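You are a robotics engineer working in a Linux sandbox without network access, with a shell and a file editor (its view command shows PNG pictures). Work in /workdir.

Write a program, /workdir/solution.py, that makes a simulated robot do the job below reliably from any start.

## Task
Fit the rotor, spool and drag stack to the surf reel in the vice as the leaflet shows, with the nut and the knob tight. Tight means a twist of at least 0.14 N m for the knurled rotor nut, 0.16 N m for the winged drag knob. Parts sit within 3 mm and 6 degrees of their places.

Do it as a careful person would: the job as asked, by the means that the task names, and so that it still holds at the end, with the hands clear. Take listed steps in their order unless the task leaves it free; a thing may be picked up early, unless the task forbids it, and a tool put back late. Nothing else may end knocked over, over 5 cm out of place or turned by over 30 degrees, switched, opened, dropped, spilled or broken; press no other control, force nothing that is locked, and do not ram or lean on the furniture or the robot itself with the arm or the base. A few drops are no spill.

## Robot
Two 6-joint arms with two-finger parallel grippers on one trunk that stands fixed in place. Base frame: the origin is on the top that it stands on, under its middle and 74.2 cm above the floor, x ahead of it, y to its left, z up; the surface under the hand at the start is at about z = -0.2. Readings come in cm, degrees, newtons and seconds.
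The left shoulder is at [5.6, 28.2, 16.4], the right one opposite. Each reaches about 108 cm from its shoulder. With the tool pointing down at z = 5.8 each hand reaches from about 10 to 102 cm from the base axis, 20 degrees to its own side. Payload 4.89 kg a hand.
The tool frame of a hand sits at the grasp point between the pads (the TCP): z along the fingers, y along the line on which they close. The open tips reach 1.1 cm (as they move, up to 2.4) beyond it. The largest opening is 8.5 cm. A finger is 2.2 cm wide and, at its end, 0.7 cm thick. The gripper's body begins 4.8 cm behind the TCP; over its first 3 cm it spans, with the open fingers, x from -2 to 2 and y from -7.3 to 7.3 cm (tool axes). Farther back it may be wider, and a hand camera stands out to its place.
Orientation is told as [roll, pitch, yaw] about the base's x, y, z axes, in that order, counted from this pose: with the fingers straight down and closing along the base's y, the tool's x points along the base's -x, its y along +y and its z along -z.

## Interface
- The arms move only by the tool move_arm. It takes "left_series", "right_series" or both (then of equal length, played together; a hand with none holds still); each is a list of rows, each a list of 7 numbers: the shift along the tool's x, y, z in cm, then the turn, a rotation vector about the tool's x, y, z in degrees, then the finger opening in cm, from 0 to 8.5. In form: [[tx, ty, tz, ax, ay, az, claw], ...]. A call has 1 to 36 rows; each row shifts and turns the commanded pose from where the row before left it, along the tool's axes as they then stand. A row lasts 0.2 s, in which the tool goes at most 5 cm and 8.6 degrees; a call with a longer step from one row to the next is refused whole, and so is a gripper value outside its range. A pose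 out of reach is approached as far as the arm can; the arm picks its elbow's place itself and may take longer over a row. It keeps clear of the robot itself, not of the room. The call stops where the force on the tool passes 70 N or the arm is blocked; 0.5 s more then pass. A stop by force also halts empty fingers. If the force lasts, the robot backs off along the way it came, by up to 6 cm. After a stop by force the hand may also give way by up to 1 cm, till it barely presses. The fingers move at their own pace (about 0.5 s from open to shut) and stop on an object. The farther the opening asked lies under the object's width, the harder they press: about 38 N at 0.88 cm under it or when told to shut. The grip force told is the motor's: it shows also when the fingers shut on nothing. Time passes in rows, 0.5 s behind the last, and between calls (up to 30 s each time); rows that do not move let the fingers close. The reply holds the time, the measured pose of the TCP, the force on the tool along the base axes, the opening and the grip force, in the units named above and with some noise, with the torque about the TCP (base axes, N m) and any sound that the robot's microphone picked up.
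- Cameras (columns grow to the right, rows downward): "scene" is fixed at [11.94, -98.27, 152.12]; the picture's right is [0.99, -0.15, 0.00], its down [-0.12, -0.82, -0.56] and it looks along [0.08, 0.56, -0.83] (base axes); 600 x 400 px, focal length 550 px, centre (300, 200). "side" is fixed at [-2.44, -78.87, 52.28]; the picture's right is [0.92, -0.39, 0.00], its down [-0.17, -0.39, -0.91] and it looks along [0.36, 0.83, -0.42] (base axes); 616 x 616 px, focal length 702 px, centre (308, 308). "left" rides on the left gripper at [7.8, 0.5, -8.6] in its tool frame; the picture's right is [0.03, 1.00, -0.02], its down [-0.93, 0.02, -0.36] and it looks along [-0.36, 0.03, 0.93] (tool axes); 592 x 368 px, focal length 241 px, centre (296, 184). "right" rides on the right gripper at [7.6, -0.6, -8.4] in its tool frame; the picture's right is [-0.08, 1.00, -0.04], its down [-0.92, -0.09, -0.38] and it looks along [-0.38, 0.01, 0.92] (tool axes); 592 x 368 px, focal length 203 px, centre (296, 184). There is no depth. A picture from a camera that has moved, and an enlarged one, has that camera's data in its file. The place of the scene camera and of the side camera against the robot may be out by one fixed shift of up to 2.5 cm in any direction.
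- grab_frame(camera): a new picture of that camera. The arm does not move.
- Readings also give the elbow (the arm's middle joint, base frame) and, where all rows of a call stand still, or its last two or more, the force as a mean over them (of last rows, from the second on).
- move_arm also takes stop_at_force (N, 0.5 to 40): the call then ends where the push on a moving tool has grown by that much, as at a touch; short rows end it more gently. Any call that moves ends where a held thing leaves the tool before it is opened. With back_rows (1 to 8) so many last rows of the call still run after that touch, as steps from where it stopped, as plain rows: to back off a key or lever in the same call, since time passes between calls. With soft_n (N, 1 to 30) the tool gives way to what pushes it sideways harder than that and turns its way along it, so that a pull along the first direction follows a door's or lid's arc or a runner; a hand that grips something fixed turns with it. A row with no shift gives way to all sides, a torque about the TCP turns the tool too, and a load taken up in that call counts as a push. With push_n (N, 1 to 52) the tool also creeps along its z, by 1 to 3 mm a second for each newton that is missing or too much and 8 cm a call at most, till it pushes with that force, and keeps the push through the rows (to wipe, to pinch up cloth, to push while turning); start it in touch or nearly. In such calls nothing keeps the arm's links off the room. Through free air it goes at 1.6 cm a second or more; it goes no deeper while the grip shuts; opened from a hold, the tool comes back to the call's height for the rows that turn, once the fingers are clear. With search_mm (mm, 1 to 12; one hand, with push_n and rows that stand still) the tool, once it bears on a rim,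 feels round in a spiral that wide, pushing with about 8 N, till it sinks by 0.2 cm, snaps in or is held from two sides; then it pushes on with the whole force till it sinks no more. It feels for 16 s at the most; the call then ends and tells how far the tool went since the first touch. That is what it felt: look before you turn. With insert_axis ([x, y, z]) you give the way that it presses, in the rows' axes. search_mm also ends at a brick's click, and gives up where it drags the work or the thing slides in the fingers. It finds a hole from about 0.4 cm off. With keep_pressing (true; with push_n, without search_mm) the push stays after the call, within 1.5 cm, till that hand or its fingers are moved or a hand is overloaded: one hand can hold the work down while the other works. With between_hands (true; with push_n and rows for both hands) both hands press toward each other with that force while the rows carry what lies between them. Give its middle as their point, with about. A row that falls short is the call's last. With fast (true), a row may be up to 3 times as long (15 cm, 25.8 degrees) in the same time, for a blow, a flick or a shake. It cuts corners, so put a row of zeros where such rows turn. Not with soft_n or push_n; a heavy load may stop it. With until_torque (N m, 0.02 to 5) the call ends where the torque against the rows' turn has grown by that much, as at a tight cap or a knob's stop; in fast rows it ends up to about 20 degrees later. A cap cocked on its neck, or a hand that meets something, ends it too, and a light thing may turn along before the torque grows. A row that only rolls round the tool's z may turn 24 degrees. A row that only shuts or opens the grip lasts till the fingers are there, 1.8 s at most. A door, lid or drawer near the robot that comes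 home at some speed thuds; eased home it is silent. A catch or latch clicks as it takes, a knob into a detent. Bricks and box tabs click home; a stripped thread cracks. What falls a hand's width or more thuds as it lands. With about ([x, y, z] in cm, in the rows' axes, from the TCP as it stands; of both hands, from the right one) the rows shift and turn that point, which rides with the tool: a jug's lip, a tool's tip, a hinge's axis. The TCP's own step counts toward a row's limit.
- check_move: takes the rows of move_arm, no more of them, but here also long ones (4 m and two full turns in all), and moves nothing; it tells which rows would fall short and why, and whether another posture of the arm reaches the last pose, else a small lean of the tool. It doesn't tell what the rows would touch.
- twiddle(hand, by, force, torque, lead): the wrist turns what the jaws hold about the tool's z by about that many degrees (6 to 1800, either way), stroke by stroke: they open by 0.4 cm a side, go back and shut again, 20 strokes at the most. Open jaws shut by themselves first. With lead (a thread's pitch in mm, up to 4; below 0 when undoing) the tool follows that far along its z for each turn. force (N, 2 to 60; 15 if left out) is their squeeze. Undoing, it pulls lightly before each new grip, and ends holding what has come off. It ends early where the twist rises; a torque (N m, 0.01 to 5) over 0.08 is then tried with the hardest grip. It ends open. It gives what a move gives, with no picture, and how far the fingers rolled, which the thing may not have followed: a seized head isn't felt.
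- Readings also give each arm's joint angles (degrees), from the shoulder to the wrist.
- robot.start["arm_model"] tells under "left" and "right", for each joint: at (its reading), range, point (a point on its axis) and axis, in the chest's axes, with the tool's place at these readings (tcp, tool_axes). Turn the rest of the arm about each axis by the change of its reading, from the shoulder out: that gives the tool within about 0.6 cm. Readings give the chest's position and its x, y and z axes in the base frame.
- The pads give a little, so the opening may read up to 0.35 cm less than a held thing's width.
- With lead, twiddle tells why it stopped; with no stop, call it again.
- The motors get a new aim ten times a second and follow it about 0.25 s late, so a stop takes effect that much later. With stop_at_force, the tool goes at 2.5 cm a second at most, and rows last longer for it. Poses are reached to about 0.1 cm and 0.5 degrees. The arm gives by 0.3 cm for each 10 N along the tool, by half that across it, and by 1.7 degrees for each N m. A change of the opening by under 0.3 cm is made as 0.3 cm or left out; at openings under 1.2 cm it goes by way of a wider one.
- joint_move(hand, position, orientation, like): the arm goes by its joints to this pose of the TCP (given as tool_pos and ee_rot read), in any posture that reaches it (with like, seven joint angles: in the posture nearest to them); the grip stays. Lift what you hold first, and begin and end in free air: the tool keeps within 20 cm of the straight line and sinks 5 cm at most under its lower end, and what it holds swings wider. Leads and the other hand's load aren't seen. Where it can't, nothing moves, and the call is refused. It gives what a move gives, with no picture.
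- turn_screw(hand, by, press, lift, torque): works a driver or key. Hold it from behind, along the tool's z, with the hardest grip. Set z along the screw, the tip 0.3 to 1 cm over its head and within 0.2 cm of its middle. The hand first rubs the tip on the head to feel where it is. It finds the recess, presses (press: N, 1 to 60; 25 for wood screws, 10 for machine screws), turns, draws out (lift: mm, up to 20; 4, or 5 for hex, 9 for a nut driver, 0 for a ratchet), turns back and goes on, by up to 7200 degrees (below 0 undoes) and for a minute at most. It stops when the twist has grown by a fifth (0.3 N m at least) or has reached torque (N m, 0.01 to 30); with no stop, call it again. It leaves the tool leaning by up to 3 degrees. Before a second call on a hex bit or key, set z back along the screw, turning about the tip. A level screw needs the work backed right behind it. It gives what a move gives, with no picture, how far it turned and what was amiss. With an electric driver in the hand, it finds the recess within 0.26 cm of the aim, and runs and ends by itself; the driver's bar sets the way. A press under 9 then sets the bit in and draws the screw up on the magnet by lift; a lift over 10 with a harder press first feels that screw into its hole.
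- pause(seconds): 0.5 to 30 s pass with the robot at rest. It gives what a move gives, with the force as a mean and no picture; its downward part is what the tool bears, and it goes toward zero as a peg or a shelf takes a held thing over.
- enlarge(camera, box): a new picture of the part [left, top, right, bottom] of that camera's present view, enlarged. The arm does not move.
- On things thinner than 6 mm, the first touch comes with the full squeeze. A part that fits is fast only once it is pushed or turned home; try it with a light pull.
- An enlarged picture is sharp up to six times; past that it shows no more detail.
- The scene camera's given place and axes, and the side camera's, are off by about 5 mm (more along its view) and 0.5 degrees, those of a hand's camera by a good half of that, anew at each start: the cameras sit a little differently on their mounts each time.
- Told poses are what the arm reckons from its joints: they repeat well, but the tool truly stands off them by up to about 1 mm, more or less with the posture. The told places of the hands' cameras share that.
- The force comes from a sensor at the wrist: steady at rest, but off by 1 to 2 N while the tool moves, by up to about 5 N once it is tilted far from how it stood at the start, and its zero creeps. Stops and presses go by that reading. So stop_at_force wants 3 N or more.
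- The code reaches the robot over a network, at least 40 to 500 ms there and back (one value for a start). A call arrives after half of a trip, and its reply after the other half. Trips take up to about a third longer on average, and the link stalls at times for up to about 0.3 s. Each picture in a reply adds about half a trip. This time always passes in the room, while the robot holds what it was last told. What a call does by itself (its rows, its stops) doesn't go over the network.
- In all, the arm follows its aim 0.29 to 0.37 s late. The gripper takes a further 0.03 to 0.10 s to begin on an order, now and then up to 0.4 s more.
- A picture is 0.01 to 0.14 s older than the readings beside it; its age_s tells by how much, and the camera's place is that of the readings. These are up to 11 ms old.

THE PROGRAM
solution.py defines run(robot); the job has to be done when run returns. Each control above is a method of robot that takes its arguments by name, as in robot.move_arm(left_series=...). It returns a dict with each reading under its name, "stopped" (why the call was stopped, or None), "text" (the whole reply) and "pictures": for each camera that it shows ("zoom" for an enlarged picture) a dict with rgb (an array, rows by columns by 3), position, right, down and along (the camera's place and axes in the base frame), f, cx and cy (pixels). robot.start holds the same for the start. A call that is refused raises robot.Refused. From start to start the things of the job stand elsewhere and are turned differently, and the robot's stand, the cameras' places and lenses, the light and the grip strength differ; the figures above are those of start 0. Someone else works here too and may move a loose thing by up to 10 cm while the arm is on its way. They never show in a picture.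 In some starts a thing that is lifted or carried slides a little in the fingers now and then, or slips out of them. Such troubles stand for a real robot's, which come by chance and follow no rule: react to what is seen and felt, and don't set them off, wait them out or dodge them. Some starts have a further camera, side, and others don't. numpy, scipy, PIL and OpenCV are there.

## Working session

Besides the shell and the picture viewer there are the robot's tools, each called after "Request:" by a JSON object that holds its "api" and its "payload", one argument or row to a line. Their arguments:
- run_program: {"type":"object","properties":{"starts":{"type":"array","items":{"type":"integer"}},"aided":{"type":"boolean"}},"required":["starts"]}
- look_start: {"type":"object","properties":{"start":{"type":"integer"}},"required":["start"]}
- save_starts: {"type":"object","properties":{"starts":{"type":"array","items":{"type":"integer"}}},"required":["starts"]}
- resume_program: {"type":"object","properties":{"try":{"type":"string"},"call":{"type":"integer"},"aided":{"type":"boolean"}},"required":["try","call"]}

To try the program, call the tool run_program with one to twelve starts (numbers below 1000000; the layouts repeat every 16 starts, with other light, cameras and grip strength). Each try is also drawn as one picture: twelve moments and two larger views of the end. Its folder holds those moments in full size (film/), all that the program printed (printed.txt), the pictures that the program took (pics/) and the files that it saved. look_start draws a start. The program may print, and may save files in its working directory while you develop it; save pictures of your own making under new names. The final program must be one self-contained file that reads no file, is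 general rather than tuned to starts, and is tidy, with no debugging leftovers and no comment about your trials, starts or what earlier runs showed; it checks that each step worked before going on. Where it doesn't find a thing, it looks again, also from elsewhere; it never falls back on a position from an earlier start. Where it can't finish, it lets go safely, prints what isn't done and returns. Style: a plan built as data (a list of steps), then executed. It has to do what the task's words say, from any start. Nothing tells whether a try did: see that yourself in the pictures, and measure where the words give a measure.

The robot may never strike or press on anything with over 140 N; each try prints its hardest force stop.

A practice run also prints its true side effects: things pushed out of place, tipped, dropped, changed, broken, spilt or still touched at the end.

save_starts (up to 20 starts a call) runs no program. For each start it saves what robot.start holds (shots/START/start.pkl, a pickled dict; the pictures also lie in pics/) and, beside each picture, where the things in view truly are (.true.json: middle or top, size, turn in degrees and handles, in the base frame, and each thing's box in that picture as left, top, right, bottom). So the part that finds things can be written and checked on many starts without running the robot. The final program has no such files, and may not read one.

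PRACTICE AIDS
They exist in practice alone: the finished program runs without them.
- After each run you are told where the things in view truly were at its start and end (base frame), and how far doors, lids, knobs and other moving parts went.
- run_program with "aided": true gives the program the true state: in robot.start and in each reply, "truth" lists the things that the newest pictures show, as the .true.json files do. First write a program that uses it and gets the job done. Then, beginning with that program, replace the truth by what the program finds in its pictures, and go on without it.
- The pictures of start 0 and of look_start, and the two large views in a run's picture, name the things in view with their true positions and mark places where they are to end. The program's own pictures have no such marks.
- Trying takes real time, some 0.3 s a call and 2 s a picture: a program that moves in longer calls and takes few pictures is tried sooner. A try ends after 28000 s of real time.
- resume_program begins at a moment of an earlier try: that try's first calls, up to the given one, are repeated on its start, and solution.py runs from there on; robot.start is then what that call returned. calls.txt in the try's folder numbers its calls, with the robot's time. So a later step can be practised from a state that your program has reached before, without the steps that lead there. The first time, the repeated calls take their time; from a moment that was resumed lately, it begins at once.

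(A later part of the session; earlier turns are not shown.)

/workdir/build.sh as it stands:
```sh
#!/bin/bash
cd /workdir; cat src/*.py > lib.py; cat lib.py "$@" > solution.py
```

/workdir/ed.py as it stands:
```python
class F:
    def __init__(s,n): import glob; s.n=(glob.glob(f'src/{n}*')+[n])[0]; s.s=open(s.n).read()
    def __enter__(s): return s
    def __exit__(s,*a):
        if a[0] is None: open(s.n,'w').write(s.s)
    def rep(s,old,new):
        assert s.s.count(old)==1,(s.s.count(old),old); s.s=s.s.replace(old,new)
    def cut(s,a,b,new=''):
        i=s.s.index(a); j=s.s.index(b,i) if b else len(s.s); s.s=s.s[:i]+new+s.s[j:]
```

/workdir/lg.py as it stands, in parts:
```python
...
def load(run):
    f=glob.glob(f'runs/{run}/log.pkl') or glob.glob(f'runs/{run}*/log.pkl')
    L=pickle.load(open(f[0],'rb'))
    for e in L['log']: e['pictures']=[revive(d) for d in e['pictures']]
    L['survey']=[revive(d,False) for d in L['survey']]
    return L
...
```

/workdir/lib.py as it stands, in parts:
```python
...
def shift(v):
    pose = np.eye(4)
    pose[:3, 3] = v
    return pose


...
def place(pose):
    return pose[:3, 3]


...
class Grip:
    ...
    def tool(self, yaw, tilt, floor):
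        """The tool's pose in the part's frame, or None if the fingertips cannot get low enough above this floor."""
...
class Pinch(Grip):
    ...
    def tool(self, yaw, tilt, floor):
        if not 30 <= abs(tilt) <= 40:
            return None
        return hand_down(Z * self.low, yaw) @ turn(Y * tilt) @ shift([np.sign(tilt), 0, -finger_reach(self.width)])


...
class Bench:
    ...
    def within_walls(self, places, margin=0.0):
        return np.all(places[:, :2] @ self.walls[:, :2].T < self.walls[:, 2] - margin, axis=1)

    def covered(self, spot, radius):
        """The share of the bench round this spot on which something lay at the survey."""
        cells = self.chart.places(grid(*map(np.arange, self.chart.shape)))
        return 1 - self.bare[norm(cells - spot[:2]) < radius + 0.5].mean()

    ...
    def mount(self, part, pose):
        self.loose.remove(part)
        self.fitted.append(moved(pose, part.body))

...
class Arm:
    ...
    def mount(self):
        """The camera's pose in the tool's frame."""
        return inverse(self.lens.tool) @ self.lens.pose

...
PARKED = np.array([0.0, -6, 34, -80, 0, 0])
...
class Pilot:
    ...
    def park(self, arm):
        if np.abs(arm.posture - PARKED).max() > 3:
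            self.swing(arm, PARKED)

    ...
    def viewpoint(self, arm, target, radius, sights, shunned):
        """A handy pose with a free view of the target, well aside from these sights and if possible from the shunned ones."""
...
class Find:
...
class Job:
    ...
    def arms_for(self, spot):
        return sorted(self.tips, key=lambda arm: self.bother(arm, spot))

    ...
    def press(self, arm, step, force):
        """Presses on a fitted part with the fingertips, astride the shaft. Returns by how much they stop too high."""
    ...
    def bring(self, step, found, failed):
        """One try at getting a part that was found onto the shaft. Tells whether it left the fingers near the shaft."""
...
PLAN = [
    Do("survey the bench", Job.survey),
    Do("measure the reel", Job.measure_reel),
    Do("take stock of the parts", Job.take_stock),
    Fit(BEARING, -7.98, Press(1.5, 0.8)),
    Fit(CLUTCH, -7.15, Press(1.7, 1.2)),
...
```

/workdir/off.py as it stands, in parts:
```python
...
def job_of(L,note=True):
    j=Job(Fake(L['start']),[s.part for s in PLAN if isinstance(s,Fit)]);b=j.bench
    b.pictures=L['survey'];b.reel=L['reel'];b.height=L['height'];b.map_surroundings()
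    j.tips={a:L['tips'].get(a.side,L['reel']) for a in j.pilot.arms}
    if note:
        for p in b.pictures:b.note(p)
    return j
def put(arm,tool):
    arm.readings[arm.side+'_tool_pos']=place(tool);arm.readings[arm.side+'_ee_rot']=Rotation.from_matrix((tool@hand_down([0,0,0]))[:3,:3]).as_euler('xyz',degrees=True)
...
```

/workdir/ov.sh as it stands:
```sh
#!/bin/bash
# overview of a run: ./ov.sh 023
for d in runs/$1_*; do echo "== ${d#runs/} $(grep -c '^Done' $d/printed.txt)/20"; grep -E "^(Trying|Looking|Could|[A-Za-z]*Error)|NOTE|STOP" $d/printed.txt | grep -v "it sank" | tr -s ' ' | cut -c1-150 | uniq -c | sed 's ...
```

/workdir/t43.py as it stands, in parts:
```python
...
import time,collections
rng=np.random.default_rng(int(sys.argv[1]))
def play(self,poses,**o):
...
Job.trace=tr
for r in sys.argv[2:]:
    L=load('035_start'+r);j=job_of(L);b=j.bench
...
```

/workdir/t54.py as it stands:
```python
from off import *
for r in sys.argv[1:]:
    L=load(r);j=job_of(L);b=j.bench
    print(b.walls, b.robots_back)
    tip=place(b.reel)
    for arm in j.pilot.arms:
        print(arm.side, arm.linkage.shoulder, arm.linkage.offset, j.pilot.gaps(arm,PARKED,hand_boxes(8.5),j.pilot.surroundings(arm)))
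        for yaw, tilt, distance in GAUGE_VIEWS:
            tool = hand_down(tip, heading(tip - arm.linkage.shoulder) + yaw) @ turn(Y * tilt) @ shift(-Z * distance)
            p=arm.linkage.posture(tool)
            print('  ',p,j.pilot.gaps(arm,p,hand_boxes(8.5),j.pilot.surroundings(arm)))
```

```bash
cd /workdir && python - <<'E'
from ed import F
with F('d') as f:
    f.rep('''        covered = covered[self.within_walls(covered, 3)]
''','''        covered = covered[self.within_walls(covered, 3) & (covered[:, 0] > 10)]
''')
E
./build.sh x_trace.py; python t54.py 049_start3001 049_start4025 | head -9; cat > t55.py <<'E'
# offline reach check of every part at its true place (far wall removed)
from off import *
import time
exec(open('t43.py').read().split("for r in sys.argv[2:]")[0].replace("int(sys.argv[1])","0"))
for r in sys.argv[1:]:
    L=load(r);j=job_of(L);b=j.bench
    b.walls[0,2]=125
    for a in j.pilot.arms: put(a,a.linkage.tool(PARKED))
    tr={}
    for c,t in [(0,L['start'].get('truth'))]+L['seen']:
        for o in t or []: tr.setdefault(o['name'],o)
    used=set()
    for step in PLAN:
        if not isinstance(step,Fit): continue
        n=next(n for n in tr if step.part.name in n and n not in used);used.add(n);o=tr[n]
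        g=step.part;pose=shift(np.array(o['centre'])-Z*g.height/2)
        print(n,place(pose),end='')
        for a in j.arms_for(place(pose)):
            v=j.pilot.viewpoint(a,place(pose),g.radius,[],[])
            v2=v is not None and j.pilot.viewpoint(a,place(pose),g.radius,[place(pose)-place(v@a.mount)],[]) is not None
            print(' view',a.side[0],v is not None,v2,end='')
        ok=j.bring(step,Find(1,g,pose,[]),[])
        try:
            if ok: j.press(j.pilot.arm,step,10)
            else: j.pilot.park(j.pilot.arm)
        except Trouble as e: print('AFTER',e);put(j.pilot.arm,j.pilot.arm.linkage.tool(PARKED))
        print()
        b.mount(step.part,b.reel@shift(Z*step.seat))
E
python t55.py 049_start3001 049_start4025
```

```text
[[ 0.99 -0.14 85.97]
 [ 0.14  0.99 72.59]
 [-0.99  0.14  8.62]] [-8.57  0.95]
left [ 7.88 42.05 15.22] 13.391990999999999 [5.77 4.   4.   4.   4.   2.97]
   [-17.03  -2.32 102.5   -6.88  16.38  94.99] [5.77 4.   4.   4.   4.   0.65]
   [  6.01  -2.15 101.37   4.47 -19.34 119.53] [5.77 4.   4.   4.   4.   2.97]
   [ -7.52  -3.78 103.13  -5.99   1.46  44.26] [5.77 4.   4.   4.   4.   2.97]
   [ -7.78  -5.48  93.01  -5.98   1.49 -16.  ] [5.77 4.   4.   4.   4.   2.97]
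   [-21.61  -0.16 103.78  -5.55  24.88 -89.74] [ 5.77  4.    4.    4.    4.   -0.5 ]Traceback (most recent call last):
  File "/workdir/t55.py", line 11, in <module>
    for o in t or []: tr.setdefault(o['name'],o)
                                    ~^^^^^^^^
TypeError: string indices must be integers, not 'str'
```

```bash
cd /workdir && cat x_trace.py; python - <<'E'
from off import *
L=load('049_start3001')
print(L.keys()); print(type(L['start'].get('truth'))); print(L['seen'][3])
E
```

```text
# ---- development tracing
import pickle, time, traceback
LOG = []; np.set_printoptions(suppress=True, linewidth=200)
def _trace(self, tag, part, pose, pictures, **values):
    rd = self.pilot.arm.readings
    truth = [t for t in rd.get("truth", []) if part is not None and t["name"] == part.name] if pictures else []
    if pose is not None and truth:
        truth = [min(truth, key=lambda t: norm(place(pose) - t["centre"]))]
    if tag in ("twist", "stroke"):
        values["true"] = [(t["yaw"], t["foot_top_z"][0]) for t in rd.get("truth", []) if ("nut" in t["name"] or "knob" in t["name"]) and t["centre"][2] > 10]
    if tag == "gripped": values["g"] = rd[self.pilot.arm.side + "_grasp_force"]
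    f = lambda v: np.round(v, 2) if isinstance(v, (float, np.ndarray, np.floating)) else v
    print(f"  [{len(LOG)} c{CALLS[0]} t{rd['clock']:.0f}] {tag}", *(f"{k}={f(v)}" for k, v in values.items() if k[0] != "_"),
          *([f"at {place(pose).round(2)} tilt {tilt_of(pose):.1f} yaw {heading(pose[:3, 0]):.1f}"] if pose is not None and pictures and tag != "grasp" else []),
          *([f"TRUE {t['centre'][:2]} {t['foot_top_z'][0]} tilt {t['tilt']} yaw {t['yaw']}" for t in truth] if tag != "grasp" else []), flush=True)
    LOG.append(dict(tag=tag, part=part and part.name, pose=pose, values=values, truth=truth, pictures=[_pack(p) for p in pictures]))
def _pack(p):
    return {k: getattr(p, k) for k in ("tool", "opening", "rgb", "size", "f", "centre", "told")} | {"corr": p.camera.correction, "mask": np.packbits(p.unhidden)}
Job.trace = _trace
CALLS = [0]; MOVES = []; SEEN = []
_call = Arm.call
def _counted(self, control, **arguments):
    CALLS[0] += 1
    reply = _call(self, control, **arguments)
    for line in reply["text"].split("\n"):
        if any(w in line for w in ("sound", "heard", "thud", "out of reach", "search")): print("     NOTE", CALLS[0], line[:170])
    MOVES.append((CALLS[0], self.side, control, {k: v for k, v in arguments.items() if "series" not in k}, self.tool, reply["text"]))
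    for t in reply.get("truth", []): SEEN.append((CALLS[0], t)) if control in ("enlarge", "grab_frame") or reply.get("stopped") else 0
    if reply.get("stopped") and not any(k in arguments for k in ("stop_at_force", "until_torque")): print("     STOP", CALLS[0], reply["stopped"][:70], place(self.tool))
    return reply
Arm.call = _counted
_init = Job.__init__
JOBS = []
def _new(self, *a):
    _init(self, *a); JOBS.append(self)
Job.__init__ = _new
_run = run
def run(robot):
    t = time.time()
    try:
        _run(robot)
    except Exception:
        traceback.print_exc(file=__import__("sys").stdout)
    finally:
        j = JOBS[0]
        pickle.dump(dict(log=LOG, moves=MOVES, seen=SEEN, reel=j.bench.reel, height=j.bench.height, tips={a.side: v for a, v in j.tips.items()}, walls=j.bench.walls,
                         survey=[_pack(p) for p in j.bench.pictures], start=robot.start), open("log.pkl", "wb"))
        print(f"real {time.time() - t:.0f} s, cpu {time.process_time():.0f} s" + "\n" * 1 + " " * 4000)
dict_keys(['log', 'moves', 'seen', 'reel', 'height', 'tips', 'walls', 'survey', 'start'])
<class 'list'>
(1, {'name': 'surf reel rotor', 'centre': [84.0, 27.2, 3.5], 'size': [8.7, 6.9, 5.8], 'yaw': -85.0, 'tilt': 0, 'foot_top_z': [0.6, 6.5]})
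```

```bash
cd /workdir && python - <<'E'
from ed import F
with F('t55.py') as f:
    f.rep('''    for c,t in [(0,L['start'].get('truth'))]+L['seen']:
        for o in t or []: tr.setdefault(o['name'],o)
''','''    for c,o in L['seen']: tr.setdefault(o['name']+str(np.round(o['centre'][:2])),o)
''')
E
python t55.py 049_start3001 049_start4025
```

```text
pinion bearing[70. 16.] [70.4 16.3  1. ] view l True True view r True True [l Grip c0.1 t0 swNone] down -0.8 down -7.2
roller clutch[52. 17.] [52.   16.6  -0.18] view l True True view r True True [l Grip c0.3 t0 swNone] down -0.8 down -7.3
clutch hood[78.  3.] [77.6   2.7  -0.12] view l True True view r True True [r Grip c0.0 t0 swNone] down -0.8 down -7.8
surf reel rotor[84. 27.] [84.  27.2  0.6] view l True True view r True True [l Grip c0.0 t0 swNone] down -0.8 down -7.5
knurled rotor nut[57.  4.] [57.1  4.2 -0.2] view l True True view r True True [r Grip c0.0 t0 swNone] down -0.8 down -4.7
click wheel[46. 27.] [46.1 27.4 -0.2] view l True True view r True True [r Grip c0.5 t10 swNone] down -0.8 down -3.9
surf reel spool[92. 32.] [92.5  32.2  -0.17] view l True True view r True True [l Grip c0.0 t0 swNone] down -0.8 down -5.3
carbon drag disc[40. 28.] [39.7  28.3   1.43] view l True True view r True True [l Grip c0.5 t20 swNone] down -0.8 down -2.7
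steel drag disc[41. 35.] [41.4  35.1   1.43] view l True True view r True True [l Grip c0.5 t20 swNone] down -0.8 down -2.6
carbon drag disc[33. 30.] [33.2  29.9   1.43] view l True True view r True True [r Grip c0.5 t10 swNone] down -0.8 down -2.4
bronze drag disc[35. 37.] [34.9  36.7   1.43] view l True True view r True True [r Grip c0.6 t20 swNone] down -0.8 down -2.3
carbon drag disc[27. 32.] [26.8  31.5   1.43] view r True True view l True True [r Grip c0.9 t20 swNone] down -0.8 down -2.1
pressure plate[28. 38.] [28.4 38.3  1.4] view l True True view r True True [r Grip c1.2 t20 swNone] down -0.8 down -1.9
winged drag knob[26.  1.] [26.3   0.8  -0.15] view r True True view l True False [r Grip c0.1 t0 swNone] down -0.7 down -0.7
pinion bearing[70. 16.] [70.4 16.3  1.2] view l True True view r True True [l Grip c0.0 t0 swNone] down -0.8 down -7.2
roller clutch[52. 17.] [52.   16.6   0.03] view l True True view r True True [l Grip c0.4 t0 swNone] down -0.8 down -7.3
clutch hood[78.  3.] [77.6   2.7   0.07] view l True True view r True True [r Grip c0.0 t0 swNone] down -0.8 down -7.8
surf reel rotor[84. 27.] [84.  27.2  0.9] view l True True view r True True [l Grip c0.0 t0 swNone] down -0.8 down -7.5
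knurled rotor nut[57.  4.] [57.1  4.2  0. ] view l True True view r True True [r Grip c0.0 t0 swNone] down -0.8 down -4.7
click wheel[46. 27.] [46.1 27.4  0. ] view l True True view r True True [l Grip c0.9 t20 swNone] down -0.8 down -3.9
surf reel spool[92. 32.] [92.5  32.2   0.03] view l True True view r True False [l Grip c0.0 t0 swNone] down -0.8 down -5.3
carbon drag disc[40. 28.] [39.7  28.3   1.62] view l True True view r True True [l Grip c0.5 t20 swNone] down -0.8 down -2.7
steel drag disc[41. 35.] [41.4  35.1   1.62] view l True True view r True False [l Grip c0.5 t20 swNone] down -0.8 down -2.6
carbon drag disc[33. 30.] [33.2  29.9   1.62] view l True True view r True False [r Grip c2.0 t20 swNone] down -0.8 down -2.4
bronze drag disc[35. 37.] [34.9  36.7   1.62] view l True True view r True False [l Pinch c2.7 t30 swNone] down -0.8 down -2.3
carbon drag disc[27. 32.] [26.8  31.5   1.62] view l True True view r True False [l Pinch c3.0 t40 swNone] down -0.8 down -2.1
pressure plate[28. 38.] [28.4 38.3  1.6] view l True True view r True False [l Pinch c2.9 t40 swNone] down -0.8 down -1.9
winged drag knob[26.  1.] [26.3   0.8   0.05] view l True False view r True True [r Grip c0.4 t10 swNone] down -0.7 down -0.7
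```

```bash
cd /workdir; cat src/b2_parts.py
```

```text
# ---------------------------------------------------------------- the parts

ALL, NEAR, FAR = 0, 1, -1


@dataclass(frozen=True)
class Edge:
    """An edge of a part: points on it, their tangents, the side on which a camera sees it, its unevenness."""
    points: np.ndarray
    tangents: np.ndarray
    side: int = ALL
    rough: float = 0.0
    end: int = ALL   # 1 if it is seen only from the part's top end, -1 if only from its foot

    def seen_from(self, eye):
        sights = unit(eye - self.points)
        facing = (np.cross(self.tangents, Z) * sights).sum(1)
        seen = ((self.side == ALL) | (self.side * facing > 0.05)) & ((self.end == ALL) | (self.end * sights[:, 2] > 0.1))
        return self.points[seen], self.tangents[seen]


@dataclass(frozen=True)
class Flanks:
    """The two outlines of a round or oval body: points along its middle, and its radii there along x, y and z."""
    points: np.ndarray
    radii: np.ndarray
    rough: float = 0.0

    def seen_from(self, eye):
        out = self.radii * unit(self.radii * np.cross(np.gradient(self.points, axis=0), eye - self.points))
        flanks = np.array([self.points + out, self.points - out])
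        return flanks.reshape(-1, 3), unit(np.gradient(flanks, axis=1)).reshape(-1, 3)


def barrel(radius, low, high, rough=0.0):
    return Flanks(np.linspace(Z * low, Z * high, int(7 * (high - low)) + 2), np.array([radius, radius, 0]), rough)


def ring(radius, height, side=ALL, rough=0.0, end=ALL):
    out = level(np.arange(0, 360, 6 / radius ** 0.5))
    return Edge(out * radius + Z * height, np.cross(Z, out), side, rough, end)


def drum_edges(radius, low, high, under=(), over=(), rough=0.02):
    """The edges of a drum from any side. An end face that is in plain view is given by the radii of the rings on it."""
    edges = [ring(radius, low, NEAR, rough), ring(radius, high, NEAR, rough), barrel(radius, low + .05, high - .05, rough)]
    for end, height, radii in ((-1, low, under), (1, high, over)):
        edges += [ring(r, height, FAR if r == radius else ALL, rough, end) for r in radii]
    return tuple(edges)


def curve(points, side=ALL, rough=0.0):
    return Edge(points, unit(np.gradient(points, axis=0)), side, rough)


def rotor_arm(side):
    end = level(np.arange(0, 360, 15)) * [.65, .34, 0] + [0, 3.76 * side, 5.4]
    middles = np.linspace([0, 3.72 * side, 2], [0, 3.76 * side, 5.3], 25)
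    return Flanks(middles, np.linspace([.93, .38, 0], [.65, .34, 0], 25)), curve(end, FAR)


def rectangle(x, y, middle, side):
    corners = np.array([[x, -y, 0], [x, y, 0], [-x, y, 0], [-x, -y, 0]]) + middle
    return [curve(np.linspace(a, b, int(8 * norm(b - a)))[1:-1], side) for a, b in zip(corners, np.roll(corners, -1, 0))]


@dataclass(frozen=True)
class Colour:
    """A range of colours: the hue with its spread, and bounds for saturation and brightness."""
    hue: float = 0
    spread: float = 180
    saturation: tuple = (0, 1)
    brightness: tuple = (30, 1000)

    def likeness(self, hsv):
        """1 for colours in the range, falling off to 0 outside it."""
        hue, saturation, brightness = np.moveaxis(hsv, -1, 0)
        off = (np.maximum(np.abs(wrap(hue - self.hue)) - self.spread, 0) / 6,
               (saturation - np.clip(saturation, *self.saturation)) / 0.08,
               (brightness - np.clip(brightness, *self.brightness)) / 20)
        return np.exp(-sum(v ** 2 for v in off))


RED = Colour(0, 12, (.6, 1))
ORANGE = Colour(10, 14, (.42, 1))
COPPER = Colour(30, 8, (.42, 1))
GOLD = Colour(45, 13, (.25, 1))
LIME = Colour(66, 10, (.35, 1))
GREEN = Colour(150, 20, (.3, 1))
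BLUE = Colour(226, 20, (.3, 1))
BLACK = Colour(saturation=(0, .35), brightness=(0, 85))
DARK = Colour(saturation=(0, .35), brightness=(0, 110))
SILVER = Colour(saturation=(0, .16), brightness=(95, 1000))
PALE = Colour(saturation=(0, .2))
SEAL = Colour(345, 40, (.1, 1))


@dataclass(frozen=True)
class Band:
    """A flat ring of one colour on a part."""
    inner: float
    outer: float
    height: float
    colour: Colour

    def seen_from(self, _):
        return np.concatenate([ring(radius, self.height).points for radius in np.linspace(self.inner, self.outer, 5)[1:-1]])


@dataclass(frozen=True)
class Belt:
    """A stretch of one colour round a part's side."""
    outer: float
    low: float
    high: float
    colour: Colour

    def seen_from(self, eye):
        points = np.concatenate([ring(self.outer, height).points for height in np.linspace(self.low, self.high, 5)[1:-1]])
        return points[unit(points[:, :2]) @ unit(eye[:2]) > 0.5]


@dataclass(frozen=True)
class Grip:
    """A way to hold a part: its width there, the heights between which the fingertips end, the hand's turns."""
    width: float
    low: float
    high: float = np.inf
    yaws: tuple = tuple(range(0, 360, 10))
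    aside: tuple = (0, 0)
    demerit: float = 0.0
    floor: float = -0.47   # how low the corners of slanting pads may come
    ahead: float = 0.5     # how far towards those corners the hold may be

    def tool(self, yaw, tilt, floor):
        """The tool's pose in the part's frame, or None if the fingertips cannot get low enough above this floor."""
        ahead = np.clip(tilt / 40, -self.ahead, self.ahead)
        height = max(self.low, max(floor, self.floor) + (1.1 - abs(ahead)) * abs(np.sin(np.radians(tilt))))
        if height > self.high:
            return None
        return hand_down([*self.aside, height], yaw) @ turn(Y * tilt) @ shift([ahead, 0, -finger_reach(self.width)])


class Pinch(Grip):
    """A hold on a thin part that lies flat, where only the low corners of slanting pads get down beside it."""

    def tool(self, yaw, tilt, floor):
        if not 30 <= abs(tilt) <= 40:
            return None
        return hand_down(Z * self.low, yaw) @ turn(Y * tilt) @ shift([np.sign(tilt), 0, -finger_reach(self.width)])


class Dab(Grip):
    """Shut fingertips set on top of a part, to drag it out of a place where they cannot get round it."""

    def tool(self, yaw, tilt, floor):
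        return hand_down([*self.aside, self.low], yaw) @ turn(Y * tilt) @ shift([np.sign(tilt), 0, -finger_reach(0)])


@dataclass(frozen=True, eq=False)
class Part:
    name: str
    radius: float
    height: float
    edges: tuple
    bands: tuple = ()
    grips: tuple = ()
    shape: np.ndarray = None
    yaws: tuple = (0,)           # the turns about its bore in which it looks different
    telltales: tuple = ()        # further bands on it or round it, which tell it from things of like look
    recognised_at: float = .56   # how well outline and colours together have to match
    stance: np.ndarray = field(default_factory=lambda: np.eye(4))   # the frame of edges and bands in this one
    swing: float = 90            # by how much it has to be turned to come to rest nearer to upright

    @property
    def toppled(self):
        return tilt_of(self.stance) > 0

    @property
    def on_its_side(self):
        return 0 < tilt_of(self.stance) < 170

    @property
    def footing(self):
        """Half the width of what it stands on."""
        return 0.5 if self.on_its_side else self.bands[0].outer

    def lying(self, middle, edges, bands, holds, width=None, tilt=90, swing=90):
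        """The part on its side, with its middle at this height, as a thing of its own whose frame stands upright."""
        stance = shift(Z * middle) @ turn(Y * tilt) @ shift(-Z * self.height / 2)
        grips = tuple(Grip(width or 2 * middle, z - .6, z - .25, (0, 180), (x, 0), demerit=.3 * rank)
                      for rank, (x, _, z) in enumerate(carry(stance, np.outer(holds, Z))))
        return replace(self, radius=np.hypot(self.radius, self.height / 2), height=2 * middle, edges=edges, bands=bands,
                       grips=grips, shape=None, yaws=tuple(range(0, 360, 12)), telltales=(), stance=stance, swing=swing)

    def upturned(self, edges, bands, grip, swing=90):
        """The part upside down, as a thing of its own whose frame stands upright on the bench."""
        stance = shift(Z * self.height) @ turn(X * 180)
        return replace(self, edges=edges, bands=bands, grips=(grip,), yaws=(0,), telltales=(), stance=stance, swing=swing)

    @cached_property
    def body(self):
        return drum(self.radius, 0, self.height) if self.shape is None else self.shape

    @cached_property
    def dabs(self):
        """The dabs as far off its middle as they may be without tipping it."""
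        asides = 0.75 * max(self.radius - 0.65 * self.height, 0) * level(np.arange(0, 360, 90))[:, :2]
        return tuple(Dab(0, self.height + .35, aside=aside, demerit=3.3) for aside in asides)

    def middle(self, pose):
        return carry(pose, Z * self.height / 2)


def drag_disc(name, colour, **more):
    return Part(name, 1.65, .15, (ring(1.64, .13, FAR), ring(1.64, .06, NEAR, .02), ring(.37, .13, rough=.02)),
                (Band(.35, 1.65, .15, colour),), RIM_GRIPS, **more)


RIM_GRIPS = Grip(3.28, -.35, -.2), Pinch(3.28, .2, demerit=2)
BEARING = Part(
    "pinion bearing", 1.1, .8,
    (ring(.93, .81), ring(.70, .81), ring(1.08, .8, FAR), ring(1.1, .02, NEAR)),
    (Band(.93, 1.1, .8, SILVER), Band(.7, .93, .8, SEAL), Band(.52, .7, .8, SILVER)), (Grip(2.2, .25, .55),))
CLUTCH = Part(
    "roller clutch", 1.4, 1.55,
    (ring(1.35, 1.2, rough=.05), ring(1.25, 1.2, rough=.02), ring(.75, 1.53, FAR), ring(.75, 1.2, NEAR), ring(.6, 1.55)),
    (Band(.75, 1.34, 1.2, SILVER), Band(.54, .75, 1.5, GOLD)), (Grip(2.72, .45, .8),))
HOOD = Part(
    "clutch hood", 1.9, 1.85,
    (ring(1.9, 1.78), ring(.81, 1.79, NEAR), ring(1.9, .04, NEAR), barrel(1.9, .1, 1.7)),
    (Band(.8, 1.9, 1.8, ORANGE),), (Grip(3.8, .9, 1.3),))
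BAIL = Flanks(level(np.arange(-75, 76, 3)) @ [[3.84, 0, .65], Y * 4.12, Z] + [.23, 0, 5.19], np.full(3, .07), .02)
ROTOR = Part(
    "surf reel rotor", 4.3, 5.8,
    (ring(2.7, 2.04, FAR), ring(2.68, 0, NEAR), ring(.51, 1.89, NEAR), ring(.68, 2.17), BAIL,
     *rotor_arm(1), *rotor_arm(-1)),
    (Band(.58, 2.7, 2.2, BLUE),), tuple(Grip(.89, 4, 4.5, (0, 180), (0, y)) for y in (3.87, -3.87)),
    np.concatenate([drum(2.7, 0, 2.2), rod((0, 3.8, 1), (0, 3.8, 5.3), .6), rod((0, -3.8, 1), (0, -3.8, 5.3), .6),
                    balls(BAIL.points, .15)]), tuple(range(0, 360, 10)), recognised_at=.35)
NUT = Part(
    "knurled rotor nut", 1.1, 1.4,
    (ring(1.08, 1.4, rough=.03), ring(.65, 1.4), ring(1.08, 0, NEAR, .03), barrel(1.09, .1, 1.3)),
    (Band(.58, 1.08, 1.4, GOLD),), (Grip(2.2, .5, 1),), telltales=(Band(1.55, 1.9, .8, PALE),))
CLICK = Part(
    "click wheel", 1.1, .8,
    (ring(1.05, .8, rough=.06), ring(.455, .8), ring(.33, .68, FAR)),
    (Band(.42, 1.03, .8, GREEN),), (Grip(2.2, .2, .55),))
SPOOL = Part(
    "surf reel spool", 3.05, 4.35,
    (ring(2.96, 4.16), ring(1.85, 4.35), ring(3.05, .02, NEAR), ring(.31, 2.34)),
    (Band(1.86, 2.98, 4.3, SILVER),), (Grip(5.9, 3.4, 3.8),))
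CARBON = drag_disc("carbon drag disc", BLACK)
STEEL = drag_disc("steel drag disc", SILVER)
BRONZE = drag_disc("bronze drag disc", COPPER, recognised_at=.35)
PLATE = Part(
    "pressure plate", 1.65, .6,
    (ring(1.65, .18, FAR), ring(1.65, .08, NEAR, .02), ring(.88, .58, rough=.02), ring(.38, .58, rough=.02)),
    (Band(.35, 1.65, .3, RED),), RIM_GRIPS)
KNOB = Part(
    "winged drag knob", 2.1, 2.3,
    (ring(1.81, .95), ring(1.54, .95), ring(2.1, .79, FAR), ring(2.09, .62, NEAR), *rectangle(1.85, .47, Z * 2.22, FAR)),
    (Band(1.81, 2.1, .9, BLACK), Band(1.5, 1.81, .95, GOLD)),
    (*(Grip(.98, 1.25, 1.8, (0, 180), (x, 0), .4 * x * x, floor=1.2) for x in (0, 1, -1, 1.6, -1.6)),
     Grip(3.7, 1.25, 1.8, (90, 270), demerit=.4, floor=1.1), Grip(4.2, .35, .55, demerit=.8)),
    yaws=tuple(range(0, 180, 10)), telltales=(Band(.5, 1.3, .95, Colour(saturation=(0, .3))),), recognised_at=.3)

# How the parts look and are held when they have fallen over.
CLUTCH_RACE = drum_edges(1.36, 0, 1.2, (1.36, .62), (1.36,), rough=.04)
CLUTCH_SLEEVE = drum_edges(.75, 1.2, 1.55, (), (.75, .6))[1:]
HOOD_SHELL = drum_edges(1.9, .02, 1.78, (1.9, 1.6), (1.9, .81))
SPOOL_SIDE = (*drum_edges(3.05, 0, 1.85, (3.05, 2.75)), *drum_edges(2.96, 4.03, 4.16, (), (2.96, 1.85)),
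              barrel(2.62, 2.3, 3.8, .03))
SPOOL_UNDERSIDE = ring(3.05, .02, FAR), ring(2.72, .05, NEAR, .03), ring(1.8, 2.1, rough=.03), ring(.31, 2.34)
PLATE_UNDERSIDE = drum_edges(1.65, 0, .18, (1.65, .38))
KNOB_UNDERSIDE = (ring(2.09, .62, FAR), ring(2.1, .79, NEAR), ring(1.27, 0, NEAR, .02), ring(1.27, .5, NEAR, .02),
                  ring(.3, .13, FAR, .02))
TOPPLED = {
    BEARING: [BEARING.lying(1.1, drum_edges(1.1, 0, .8, *[(1.1, .93, .7)] * 2), (Belt(1.1, 0, .8, SILVER),), [.4])],
    CLUTCH: [CLUTCH.lying(1.38, CLUTCH_RACE + CLUTCH_SLEEVE, (Belt(1.36, 0, 1.2, SILVER),), [.6]),
             CLUTCH.upturned(CLUTCH_RACE, (Band(.75, 1.34, 0, SILVER), Band(.54, .75, 0, SILVER)), Grip(2.72, .7, 1.1))],
    HOOD: [HOOD.lying(1.9, HOOD_SHELL, (Belt(1.9, 0, 1.7, ORANGE),), [1]),
           HOOD.upturned(HOOD_SHELL, (Band(1.2, 1.9, 0, ORANGE),), Grip(3.8, .9, 1.3))],
    NUT: [NUT.lying(1.1, drum_edges(1.08, 0, 1.4, *[(1.08, .65)] * 2, .03), (Belt(1.08, 0, 1.4, GOLD),), [.7, 1])],
    CLICK: [CLICK.lying(1.1, drum_edges(1.05, 0, .8, *[(1.05, .455)] * 2, .05), (Belt(1.05, 0, .8, GREEN),), [.4, .9])],
    SPOOL: [SPOOL.lying(3, SPOOL_SIDE, (Belt(2.62, 2.3, 3.9, LIME),), [3.7], width=5.9, tilt=92),
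            SPOOL.upturned(SPOOL_UNDERSIDE, (Band(2.7, 3.05, 0, GOLD),), Grip(6.1, 3.2, 3.7))],
    PLATE: [PLATE.upturned(PLATE_UNDERSIDE, (Band(.4, 1.65, 0, RED),), Grip(3.28, .25, .4, ahead=.9), swing=104)],
    KNOB: [KNOB.lying(1.26, KNOB_UNDERSIDE, (Band(.5, 2, .3, DARK),), [.7], width=4.2, tilt=137, swing=104),
           KNOB.upturned(KNOB_UNDERSIDE, (Band(.5, 2, .3, DARK),), Grip(4.2, 1, 1.3), swing=105)],
}

# The reel's frame has its origin at the tip of the shaft and x towards the vice.
SHAFT_HEIGHT = 16.6
SHAFT = Part("shaft", 2, 0, (ring(2, -7.61), ring(1.22, -7.61), ring(.5, -7.99, NEAR), barrel(.5, -7.2, -5.3),
                             ring(.3, -3.78, NEAR), barrel(.3, -3.6, -1.3), ring(.12, 0)))
VICE = Part("vice", 0, 0, tuple(rectangle(3.4, 4.5, [10.6, 0, .6 - SHAFT_HEIGHT], ALL)))
REEL_MARKS = ((BLUE, 0, -10.6), (BLUE, 1.5, -10.6), (BLUE, 4.5, -10.3), (BLUE, 6, -9.8), (BLUE, 7.5, -9.3),
              (GOLD, 0, -6.3), (GOLD, 0, -4.8))   # colour, x, z
REEL_SHAPE = moved(shift(-Z * SHAFT_HEIGHT), np.concatenate([
    *(rod((-.5, 0, z), (1.4, 0, z), 1.9) for z in (3.4, 4.8, 6.2)), drum(2, 7, 9),                      # body
    rod((3, 0, 5.6), (9.5, 0, 7.9), .6), rod((9.5, 0, 7), (9.5, 0, 10.6), .8),                          # stem, foot
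    rod((.9, -1.7, 5.4), (.9, 2.1, 5.4), .8), rod((.9, 2.4, 5.4), (.9, 3.7, 5.4), .55),                 # axle
    rod((.9, 3.8, 5.4), (-4.6, 4.8, 2.9), .35), rod((-4.6, 4.8, 2.9), (-4.6, 6, 2.9), .4),              # crank
    rod((-4.6, 7, 2.9), (-4.6, 7.5, 2.9), 1.25),                                                        # its knob
    block((7.2, 14), (-4.5, 4.5), (0, .6)), balls(grid([8.2, 13.1], [-3.6, 3.6], [.6]), .5),            # plate, bolts
    block((8.3, 13), (-2.6, 2.6), (.6, 9)),                                                             # jaws
    rod((11.8, -3, 7), (11.8, -5, 7), .7), rod((11.8, -4.9, 4), (11.8, -4.9, 10), .35)]))               # screw
```

Request:
{"api": "run_program", "payload": {
  "starts": [3001,4025,4073,3014],
  "aided": true
}}

```text
start 3001: the program ran to its end; ended at 8343 s after 2302 calls; force stops 0; side effects: none; picture: runs/050_start3001/film.png
truly, at the start (base frame, cm): pinion bearing middle [70.4, 16.3, 1.4], turned -15.0 degrees; roller clutch middle [52.0, 16.6, 0.6], turned -88.0 degrees; clutch hood middle [77.6, 2.7, 0.8], turned -153.0 degrees; surf reel rotor middle [84.0, 27.2, 3.5], turned -85.0 degrees; click wheel middle [46.1, 27.4, 0.2], turned 0.0 degrees; surf reel spool middle [92.5, 32.2, 2.0], turned -113.0 degrees; carbon drag disc middle [39.7, 28.3, 1.5], turned -4.0 degrees; steel drag disc middle [41.4, 35.1, 1.5], turned 161.0 degrees; carbon drag disc middle [33.2, 29.9, 1.5], turned -7.0 degrees; bronze drag disc middle [34.9, 36.7, 1.5], turned -179.0 degrees; carbon drag disc middle [26.8, 31.5, 1.5], turned -9.0 degrees; pressure plate middle [28.4, 38.3, 1.7], turned 168.0 degrees; knurled rotor nut middle [57.1, 4.2, 0.5], turned -11.0 degrees; winged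 drag knob middle [26.3, 0.8, 1.0], turned -87.0 degrees; white parts board middle [33.3, 30.3, 0.8], turned -14.0 degrees; leaflet middle [57.2, 56.9, 13.1], turned -8.0 degrees
truly, at the end (base frame, cm): pinion bearing middle [55.3, 22.9, 8.8], turned -24.0 degrees; roller clutch middle [55.2, 22.9, 10.0], turned -96.0 degrees; clutch hood middle [55.3, 22.9, 9.8], turned -156.0 degrees; surf reel rotor middle [55.4, 23.6, 12.0], turned -17.0 degrees; click wheel middle [55.2, 22.9, 13.0], turned 72.0 degrees; surf reel spool middle [55.2, 22.9, 13.4], turned 24.0 degrees; carbon drag disc middle [55.2, 22.9, 13.9], turned 19.0 degrees; steel drag disc middle [55.2, 22.9, 14.0], turned -112.0 degrees; carbon drag disc middle [55.2, 22.9, 14.2], turned -93.0 degrees; bronze drag disc middle [55.2, 22.9, 14.3], turned 177.0 degrees; carbon drag disc middle [55.2, 22.9, 14.5], turned 57.0 degrees; pressure plate middle [28.6, 39.0, 1.7], turned 159.0 degrees; knurled rotor nut middle [55.2, 22.9, 11.9], turned -115.0 degrees; winged drag knob middle [26.3, 0.8, 1.0], turned -87.0 degrees

start 4025: the program ran to its end; ended at 3602 s after 1289 calls; force stops 0; side effects: none; picture: runs/050_start4025/film.png
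truly, at the start (base frame, cm): pinion bearing middle [70.4, 16.3, 1.6], turned -15.0 degrees; roller clutch middle [52.0, 16.6, 0.8], turned -88.0 degrees; clutch hood middle [77.6, 2.7, 1.0], turned -153.0 degrees; surf reel rotor middle [84.0, 27.2, 3.8], turned -85.0 degrees; click wheel middle [46.1, 27.4, 0.4], turned 0.0 degrees; surf reel spool middle [92.5, 32.2, 2.2], turned -113.0 degrees; carbon drag disc middle [39.7, 28.3, 1.7], turned -4.0 degrees; steel drag disc middle [41.4, 35.1, 1.7], turned 161.0 degrees; carbon drag disc middle [33.2, 29.9, 1.7], turned -7.0 degrees; bronze drag disc middle [34.9, 36.7, 1.7], turned -179.0 degrees; carbon drag disc middle [26.8, 31.5, 1.7], turned -9.0 degrees; pressure plate middle [28.4, 38.3, 1.9], turned 168.0 degrees; knurled rotor nut middle [57.1, 4.2, 0.7], turned -11.0 degrees; winged drag knob middle [26.3, 0.8, 1.2], turned -87.0 degrees; white parts board middle [33.3, 30.3, 1.0], turned -14.0 degrees; leaflet middle [55.8, 56.5, 13.3], turned -8.0 degrees
truly, at the end (base frame, cm): pinion bearing middle [55.3, 22.9, 9.0], turned -8.0 degrees; roller clutch middle [55.2, 22.9, 10.2], turned -81.0 degrees; clutch hood middle [55.2, 22.9, 10.0], turned 166.0 degrees; surf reel rotor middle [55.3, 23.6, 12.2], turned -8.0 degrees; click wheel middle [55.2, 22.9, 13.2], turned -48.0 degrees; surf reel spool middle [55.3, 22.9, 13.7], turned -30.0 degrees; carbon drag disc middle [55.3, 22.9, 14.1], turned -30.0 degrees; carbon drag disc middle [55.3, 22.9, 14.4], turned 176.0 degrees; bronze drag disc middle [55.3, 22.9, 14.6], turned 146.0 degrees; carbon drag disc middle [55.3, 22.9, 14.7], turned -53.0 degrees; pressure plate middle [55.3, 22.9, 15.1], turned 135.0 degrees; knurled rotor nut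 middle [55.2, 22.9, 12.1], turned 4.0 degrees; winged drag knob middle [55.2, 22.9, 16.6], turned -98.0 degrees

start 4073: the program ran to its end; ended at 2216 s after 809 calls; force stops 0; side effects: none; picture: runs/050_start4073/film.png
truly, at the start (base frame, cm): pinion bearing middle [70.4, 16.3, 1.4], turned -15.0 degrees; roller clutch middle [52.0, 16.6, 0.6], turned -88.0 degrees; clutch hood middle [77.6, 2.7, 0.7], turned -153.0 degrees; surf reel rotor middle [84.0, 27.2, 3.5], turned -85.0 degrees; click wheel middle [46.1, 27.4, 0.2], turned 0.0 degrees; surf reel spool middle [92.5, 32.2, 2.0], turned -113.0 degrees; carbon drag disc middle [39.7, 28.3, 1.5], turned -4.0 degrees; steel drag disc middle [41.4, 35.1, 1.5], turned 161.0 degrees; carbon drag disc middle [33.2, 29.9, 1.5], turned -7.0 degrees; bronze drag disc middle [34.9, 36.7, 1.5], turned -179.0 degrees; carbon drag disc middle [26.8, 31.5, 1.5], turned -9.0 degrees; pressure plate middle [28.4, 38.3, 1.7], turned 168.0 degrees; knurled rotor nut middle [57.1, 4.2, 0.5], turned -11.0 degrees; winged drag knob middle [26.3, 0.8, 0.9], turned -87.0 degrees; white parts board middle [33.3, 30.3, 0.8], turned -14.0 degrees; leaflet middle [55.0, 56.8, 13.0], turned -8.0 degrees
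truly, at the end (base frame, cm): pinion bearing middle [55.2, 22.9, 8.8], turned -17.0 degrees; roller clutch middle [55.3, 22.9, 10.0], turned -86.0 degrees; clutch hood middle [55.2, 22.9, 9.7], turned -121.0 degrees; surf reel rotor middle [55.4, 23.7, 12.0], turned -7.0 degrees; surf reel spool middle [55.2, 22.9, 13.4], turned 97.0 degrees; carbon drag disc middle [55.3, 22.9, 14.1], turned -39.0 degrees; carbon drag disc middle [55.3, 22.9, 13.8], turned -178.0 degrees; bronze drag disc middle [55.2, 22.9, 14.3], turned 116.0 degrees; carbon drag disc middle [55.3, 22.9, 14.5], turned -16.0 degrees; pressure plate middle [28.4, 38.3, 1.7], turned 168.0 degrees; knurled rotor nut middle [55.2, 22.9, 11.9], turned -108.0 degrees; winged drag knob middle [26.3, 0.8, 0.9], turned -87.0 degrees

start 3014: the program ran to its end; ended at 1268 s after 693 calls; force stops 0; side effects: none; picture: runs/050_start3014/film.png
truly, at the start (base frame, cm): pinion bearing middle [26.6, -20.2, 1.1], turned -73.0 degrees; roller clutch middle [15.0, -27.5, 0.3], turned 71.0 degrees; clutch hood middle [24.3, -2.1, 0.4], turned -133.0 degrees; surf reel rotor middle [39.8, -13.4, 3.2], turned 110.0 degrees; click wheel middle [35.4, 8.0, -0.1], turned 60.0 degrees; surf reel spool middle [48.1, -23.3, 2.1], turned 41.0 degrees; carbon drag disc middle [24.3, 13.2, 1.1], turned -103.0 degrees; steel drag disc middle [30.6, 20.6, 1.1], turned -66.0 degrees; carbon drag disc middle [23.6, 20.0, 1.1], turned -83.0 degrees; bronze drag disc middle [31.2, 14.0, 1.1], turned -87.0 degrees; carbon drag disc middle [23.0, 26.6, 1.1], turned -73.0 degrees; pressure plate middle [30.0, 27.3, 1.4], turned 112.0 degrees; knurled rotor nut middle [25.1, 33.0, 0.2],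 turned 167.0 degrees; winged drag knob middle [8.9, 20.3, 0.6], turned -143.0 degrees; leaflet middle [57.3, 7.2, 12.7], turned -83.0 degrees; white parts board middle [35.9, -25.6, 0.3], turned -73.0 degrees
truly, at the end (base frame, cm): pinion bearing middle [29.0, -2.3, 8.5], turned -66.0 degrees; roller clutch middle [29.0, -2.3, 9.6], turned 91.0 degrees; clutch hood middle [29.0, -2.3, 9.4], turned -144.0 degrees; surf reel rotor middle [29.8, -2.2, 11.7], turned -84.0 degrees; click wheel middle [29.0, -2.3, 12.7], turned 71.0 degrees; surf reel spool middle [29.0, -2.4, 13.1], turned 48.0 degrees; carbon drag disc middle [29.0, -2.4, 13.5], turned -155.0 degrees; steel drag disc middle [29.0, -2.3, 13.7], turned -121.0 degrees; carbon drag disc middle [29.0, -2.4, 13.8], turned -60.0 degrees; bronze drag disc middle [29.0, -2.3, 14.0], turned -65.0 degrees; carbon drag disc middle [29.0, -2.3, 14.1], turned -65.0 degrees; pressure plate middle [29.0, -2.4, 14.5], turned 52.0 degrees; knurled rotor nut middle [29.0, -2.3, 11.6], turned 153.0 degrees; winged drag knob middle [29.0, -2.3, 16.0], turned -138.0 degrees
```

```bash
cd /workdir && ./ov.sh 050 | grep -v "STOP.*arm was blocked;" | cut -c1-170 | uniq -c | head -120
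```

```text
      1 == 050_start3001 16/20
      1 Looking again: the roller clutch has been moved.
      1  STOP 168 stopped in row 12 (left hand): the arm was blocked (upper arm on somet [51.47 23.37 25.92]
      1 Trying again: the left hand did not get there: stopped in row 12 (left hand): the arm was blocked (upper arm on something outside); the commanded pose
      1  STOP 173 stopped in row 2 (left hand): the arm was blocked (hand on something o [82.98 30.95 7.29]
      1  STOP 1000 stopped in row 2 (right hand): the arm was blocked (hand on something [55.43 22.4 18.29]
      1  STOP 1034 stopped in row 2 (left hand): the arm was blocked (hand on something o [56.42 22.78 18.16]
      1  STOP 1041 stopped in row 2 (left hand): the arm was blocked (hand on something o [56.37 23.22 18.19]
      1  STOP 1048 stopped in row 2 (left hand): the arm was blocked (hand on something o [56.01 23.18 18.12]
      1  STOP 1055 stopped in row 2 (left hand): the arm was blocked (hand on something o [56.28 22.76 18.15]
      1 Trying again: the carbon drag disc does not go over the shaft.
      1  STOP 1290 stopped in row 2 (left hand): the arm was blocked (hand on something o [56.35 22.94 18.16]
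      1  STOP 1297 stopped in row 2 (left hand): the arm was blocked (hand on something o [55.89 23.05 18.1 ]
      1  STOP 1302 stopped in row 2 (left hand): the arm was blocked (hand on something o [55.94 23.14 18.11]
      1  STOP 1309 stopped in row 2 (left hand): the arm was blocked (hand on something o [55.82 23.31 18.16]
      1 Trying again: the pressure plate does not go over the shaft.
      1  NOTE 1359 left hand out of reach, approached as far as the arm can: row 2 (row 2: the arm would meet the robot's body; short by 1.7 cm and 6.0 degree
      1  STOP 1389 stopped in row 2 (left hand): the arm was blocked (hand on something o [55.77 22.87 18.14]
      1  STOP 1396 stopped in row 2 (left hand): the arm was blocked (hand on something o [56.27 23.16 18.12]
      1  STOP 1403 stopped in row 2 (left hand): the arm was blocked (hand on something o [56.25 23.24 18.14]
      1  STOP 1410 stopped in row 2 (left hand): the arm was blocked (hand on something o [56.17 22.92 18.05]
      1 Trying again: the pressure plate does not go over the shaft.
      1  STOP 1464 stopped in row 2 (left hand): the arm was blocked (hand on something o [55.86 22.8 18.12]
      1  STOP 1471 stopped in row 2 (left hand): the arm was blocked (hand on something o [56.09 22.83 18.1 ]
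      1  STOP 1478 stopped in row 2 (left hand): the arm was blocked (hand on something o [56.11 22.98 18.1 ]
      1  STOP 1485 stopped in row 2 (left hand): the arm was blocked (hand on something o [56.18 22.87 18.11]
      1 Trying again: the pressure plate does not go over the shaft.
      1  STOP 1547 stopped in row 2 (right hand): the arm was blocked (hand on something [55.3 22.49 18.23]
      1  STOP 1554 stopped in row 2 (right hand): the arm was blocked (hand on something [55.14 22.58 18.22]
      1  STOP 1561 stopped in row 2 (right hand): the arm was blocked (hand on something [55.02 22.73 18.2 ]
      1  STOP 1568 stopped in row 2 (right hand): the arm was blocked (hand on something [55.01 22.64 18.2 ]
      1 Trying again: the pressure plate does not go over the shaft.
      1  STOP 1630 stopped in row 2 (left hand): the arm was blocked (hand on something o [56.11 22.67 18.11]
      1  STOP 1637 stopped in row 2 (left hand): the arm was blocked (hand on something o [56.21 23.15 18.12]
      1  STOP 1644 stopped in row 2 (left hand): the arm was blocked (hand on something o [56.14 22.73 18.11]
      1  STOP 1651 stopped in row 2 (left hand): the arm was blocked (hand on something o [56.26 22.85 18.12]
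      1 Trying again: the pressure plate does not go over the shaft.
      1  STOP 1710 stopped in row 2 (left hand): the arm was blocked (hand on something o [56.34 22.82 18.15]
      1  STOP 1717 stopped in row 2 (left hand): the arm was blocked (hand on something o [56.28 22.87 18.12]
      1  STOP 1724 stopped in row 2 (left hand): the arm was blocked (hand on something o [55.96 23.16 18.17]
      1  STOP 1731 stopped in row 2 (left hand): the arm was blocked (hand on something o [55.98 23.06 18.15]
      1 Trying again: the pressure plate does not go over the shaft.
      1  STOP 1753 stopped in row 6 (left hand): the arm was blocked (hand on something o [29.64 40.1 4.55]
      1  STOP 1789 stopped in row 6 (left hand): the arm was blocked (hand on something o [29.7 40.19 4.55]
      1  STOP 1845 stopped in row 2 (left hand): the arm was blocked (hand on something o [55.83 23.13 18.12]
      1  STOP 1852 stopped in row 2 (left hand): the arm was blocked (hand on something o [56.4 23.1 18.11]
      1  STOP 1859 stopped in row 2 (left hand): the arm was blocked (hand on something o [56.4 23.15 18.14]
      1  STOP 1864 stopped in row 2 (left hand): the arm was blocked (hand on something o [55.93 23. 18.11]
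      1 Trying again: the pressure plate does not go over the shaft.
      1  STOP 1933 stopped in row 2 (right hand): the arm was blocked (hand on something [54.88 22.36 18.22]
      1  STOP 1940 stopped in row 2 (right hand): the arm was blocked (hand on something [54.83 22.3 18.21]
      1  STOP 1947 stopped in row 2 (right hand): the arm was blocked (hand on something [54.88 22.54 18.2 ]
      1  STOP 1954 stopped in row 2 (right hand): the arm was blocked (hand on something [55.16 22.28 18.18]
      1 Trying again: the pressure plate does not go over the shaft.
      1  STOP 2016 stopped in row 2 (left hand): the arm was blocked (hand on something o [55.66 23.9 18.1 ]
      1  STOP 2023 stopped in row 2 (left hand): the arm was blocked (hand on something o [55.61 23.99 18.04]
      1  STOP 2029 stopped in row 2 (left hand): the arm was blocked (hand on something o [55.82 23.89 18.06]
      1  STOP 2036 stopped in row 2 (left hand): the arm was blocked (hand on something o [55.84 23.92 18.05]
      1 Trying again: the pressure plate does not go over the shaft.
      1  STOP 2100 stopped in row 2 (left hand): the arm was blocked (hand on something o [55.97 22.31 18.1 ]
      1  STOP 2107 stopped in row 2 (left hand): the arm was blocked (hand on something o [56.15 22.73 18.11]
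      1  STOP 2114 stopped in row 2 (left hand): the arm was blocked (hand on something o [56.09 22.37 18.08]
      1  STOP 2121 stopped in row 2 (left hand): the arm was blocked (hand on something o [56.05 22.49 18.11]
      1 Trying again: the pressure plate does not go over the shaft.
      1  STOP 2272 stopped in row 2 (left hand): the arm was blocked (hand on something o [56.26 22.66 18.16]
      1  STOP 2277 stopped in row 2 (left hand): the arm was blocked (hand on something o [56.02 22.45 18.15]
      1  STOP 2284 stopped in row 2 (left hand): the arm was blocked (hand on something o [56.09 22.94 18.14]
      1  STOP 2291 stopped in row 2 (left hand): the arm was blocked (hand on something o [55.92 22.81 18.16]
      1 Trying again: the pressure plate does not go over the shaft.
      1 Could not fit the pressure plate: the pressure plate could not be brought to the shaft.
      1 == 050_start3014 20/20
      1 == 050_start4025 20/20
      1  STOP 155 stopped in row 2 (left hand): the arm was blocked (upper arm on someth [51.42 23.64 23.61]
      1 Trying again: the left hand did not get there: stopped in row 2 (left hand): the arm was blocked (upper arm on something outside); the commanded pose 
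      1  STOP 160 stopped in row 2 (left hand): the arm was blocked (hand on something o [83.04 30.87 7.57]
      1  STOP 827 stopped in row 6 (left hand): the arm was blocked (hand on something o [29.16 38.51 3.18]
      1  STOP 828 stopped in row 3 (left hand): the arm was blocked (hand on something o [29.2 38.48 3.29]
      1  STOP 838 stopped in row 2 (left hand): the arm was blocked (hand on something o [56.15 23.2 18.28]
      1  STOP 845 stopped in row 2 (left hand): the arm was blocked (hand on something o [56.26 22.61 18.24]
      1  STOP 852 stopped in row 2 (left hand): the arm was blocked (hand on something o [56.11 23.17 18.27]
      1  STOP 859 stopped in row 2 (left hand): the arm was blocked (hand on something o [56.12 22.79 18.23]
      1 Trying again: the pressure plate does not go over the shaft.
      1  NOTE 943 left hand out of reach, approached as far as the arm can: row 2 (row 2: the arm would meet the robot's body; short by 1.5 cm and 2.0 degrees
      1 Trying again: the left hand did not get there: stopped in row 2 (left hand): the arm was blocked (arm near the robot's body); the commanded pose is no
      1  STOP 1021 stopped in row 2 (right hand): the arm was blocked (hand on something [54.88 23.28 18.45]
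      1  STOP 1028 stopped in row 2 (right hand): the arm was blocked (hand on something [54.67 22.81 18.45]
      1  STOP 1035 stopped in row 2 (right hand): the arm was blocked (hand on something [54.63 22.73 18.45]
      1  STOP 1042 stopped in row 2 (right hand): the arm was blocked (hand on something [54.61 23.1 18.42]
      1 Trying again: the pressure plate does not go over the shaft.
      1 == 050_start4073 16/20
      1  STOP 154 stopped in row 2 (left hand): the arm was blocked (upper arm on someth [51.38 23.39 23.72]
      1 Trying again: the left hand did not get there: stopped in row 2 (left hand): the arm was blocked (upper arm on something outside); the commanded pose 
      1 Trying again: the fingers met something beside the carbon drag disc.
      1 Trying again: the hand met something on its way to the carbon drag disc.
      1 Could not fit the pressure plate: the pressure plate is nowhere to be seen.
```

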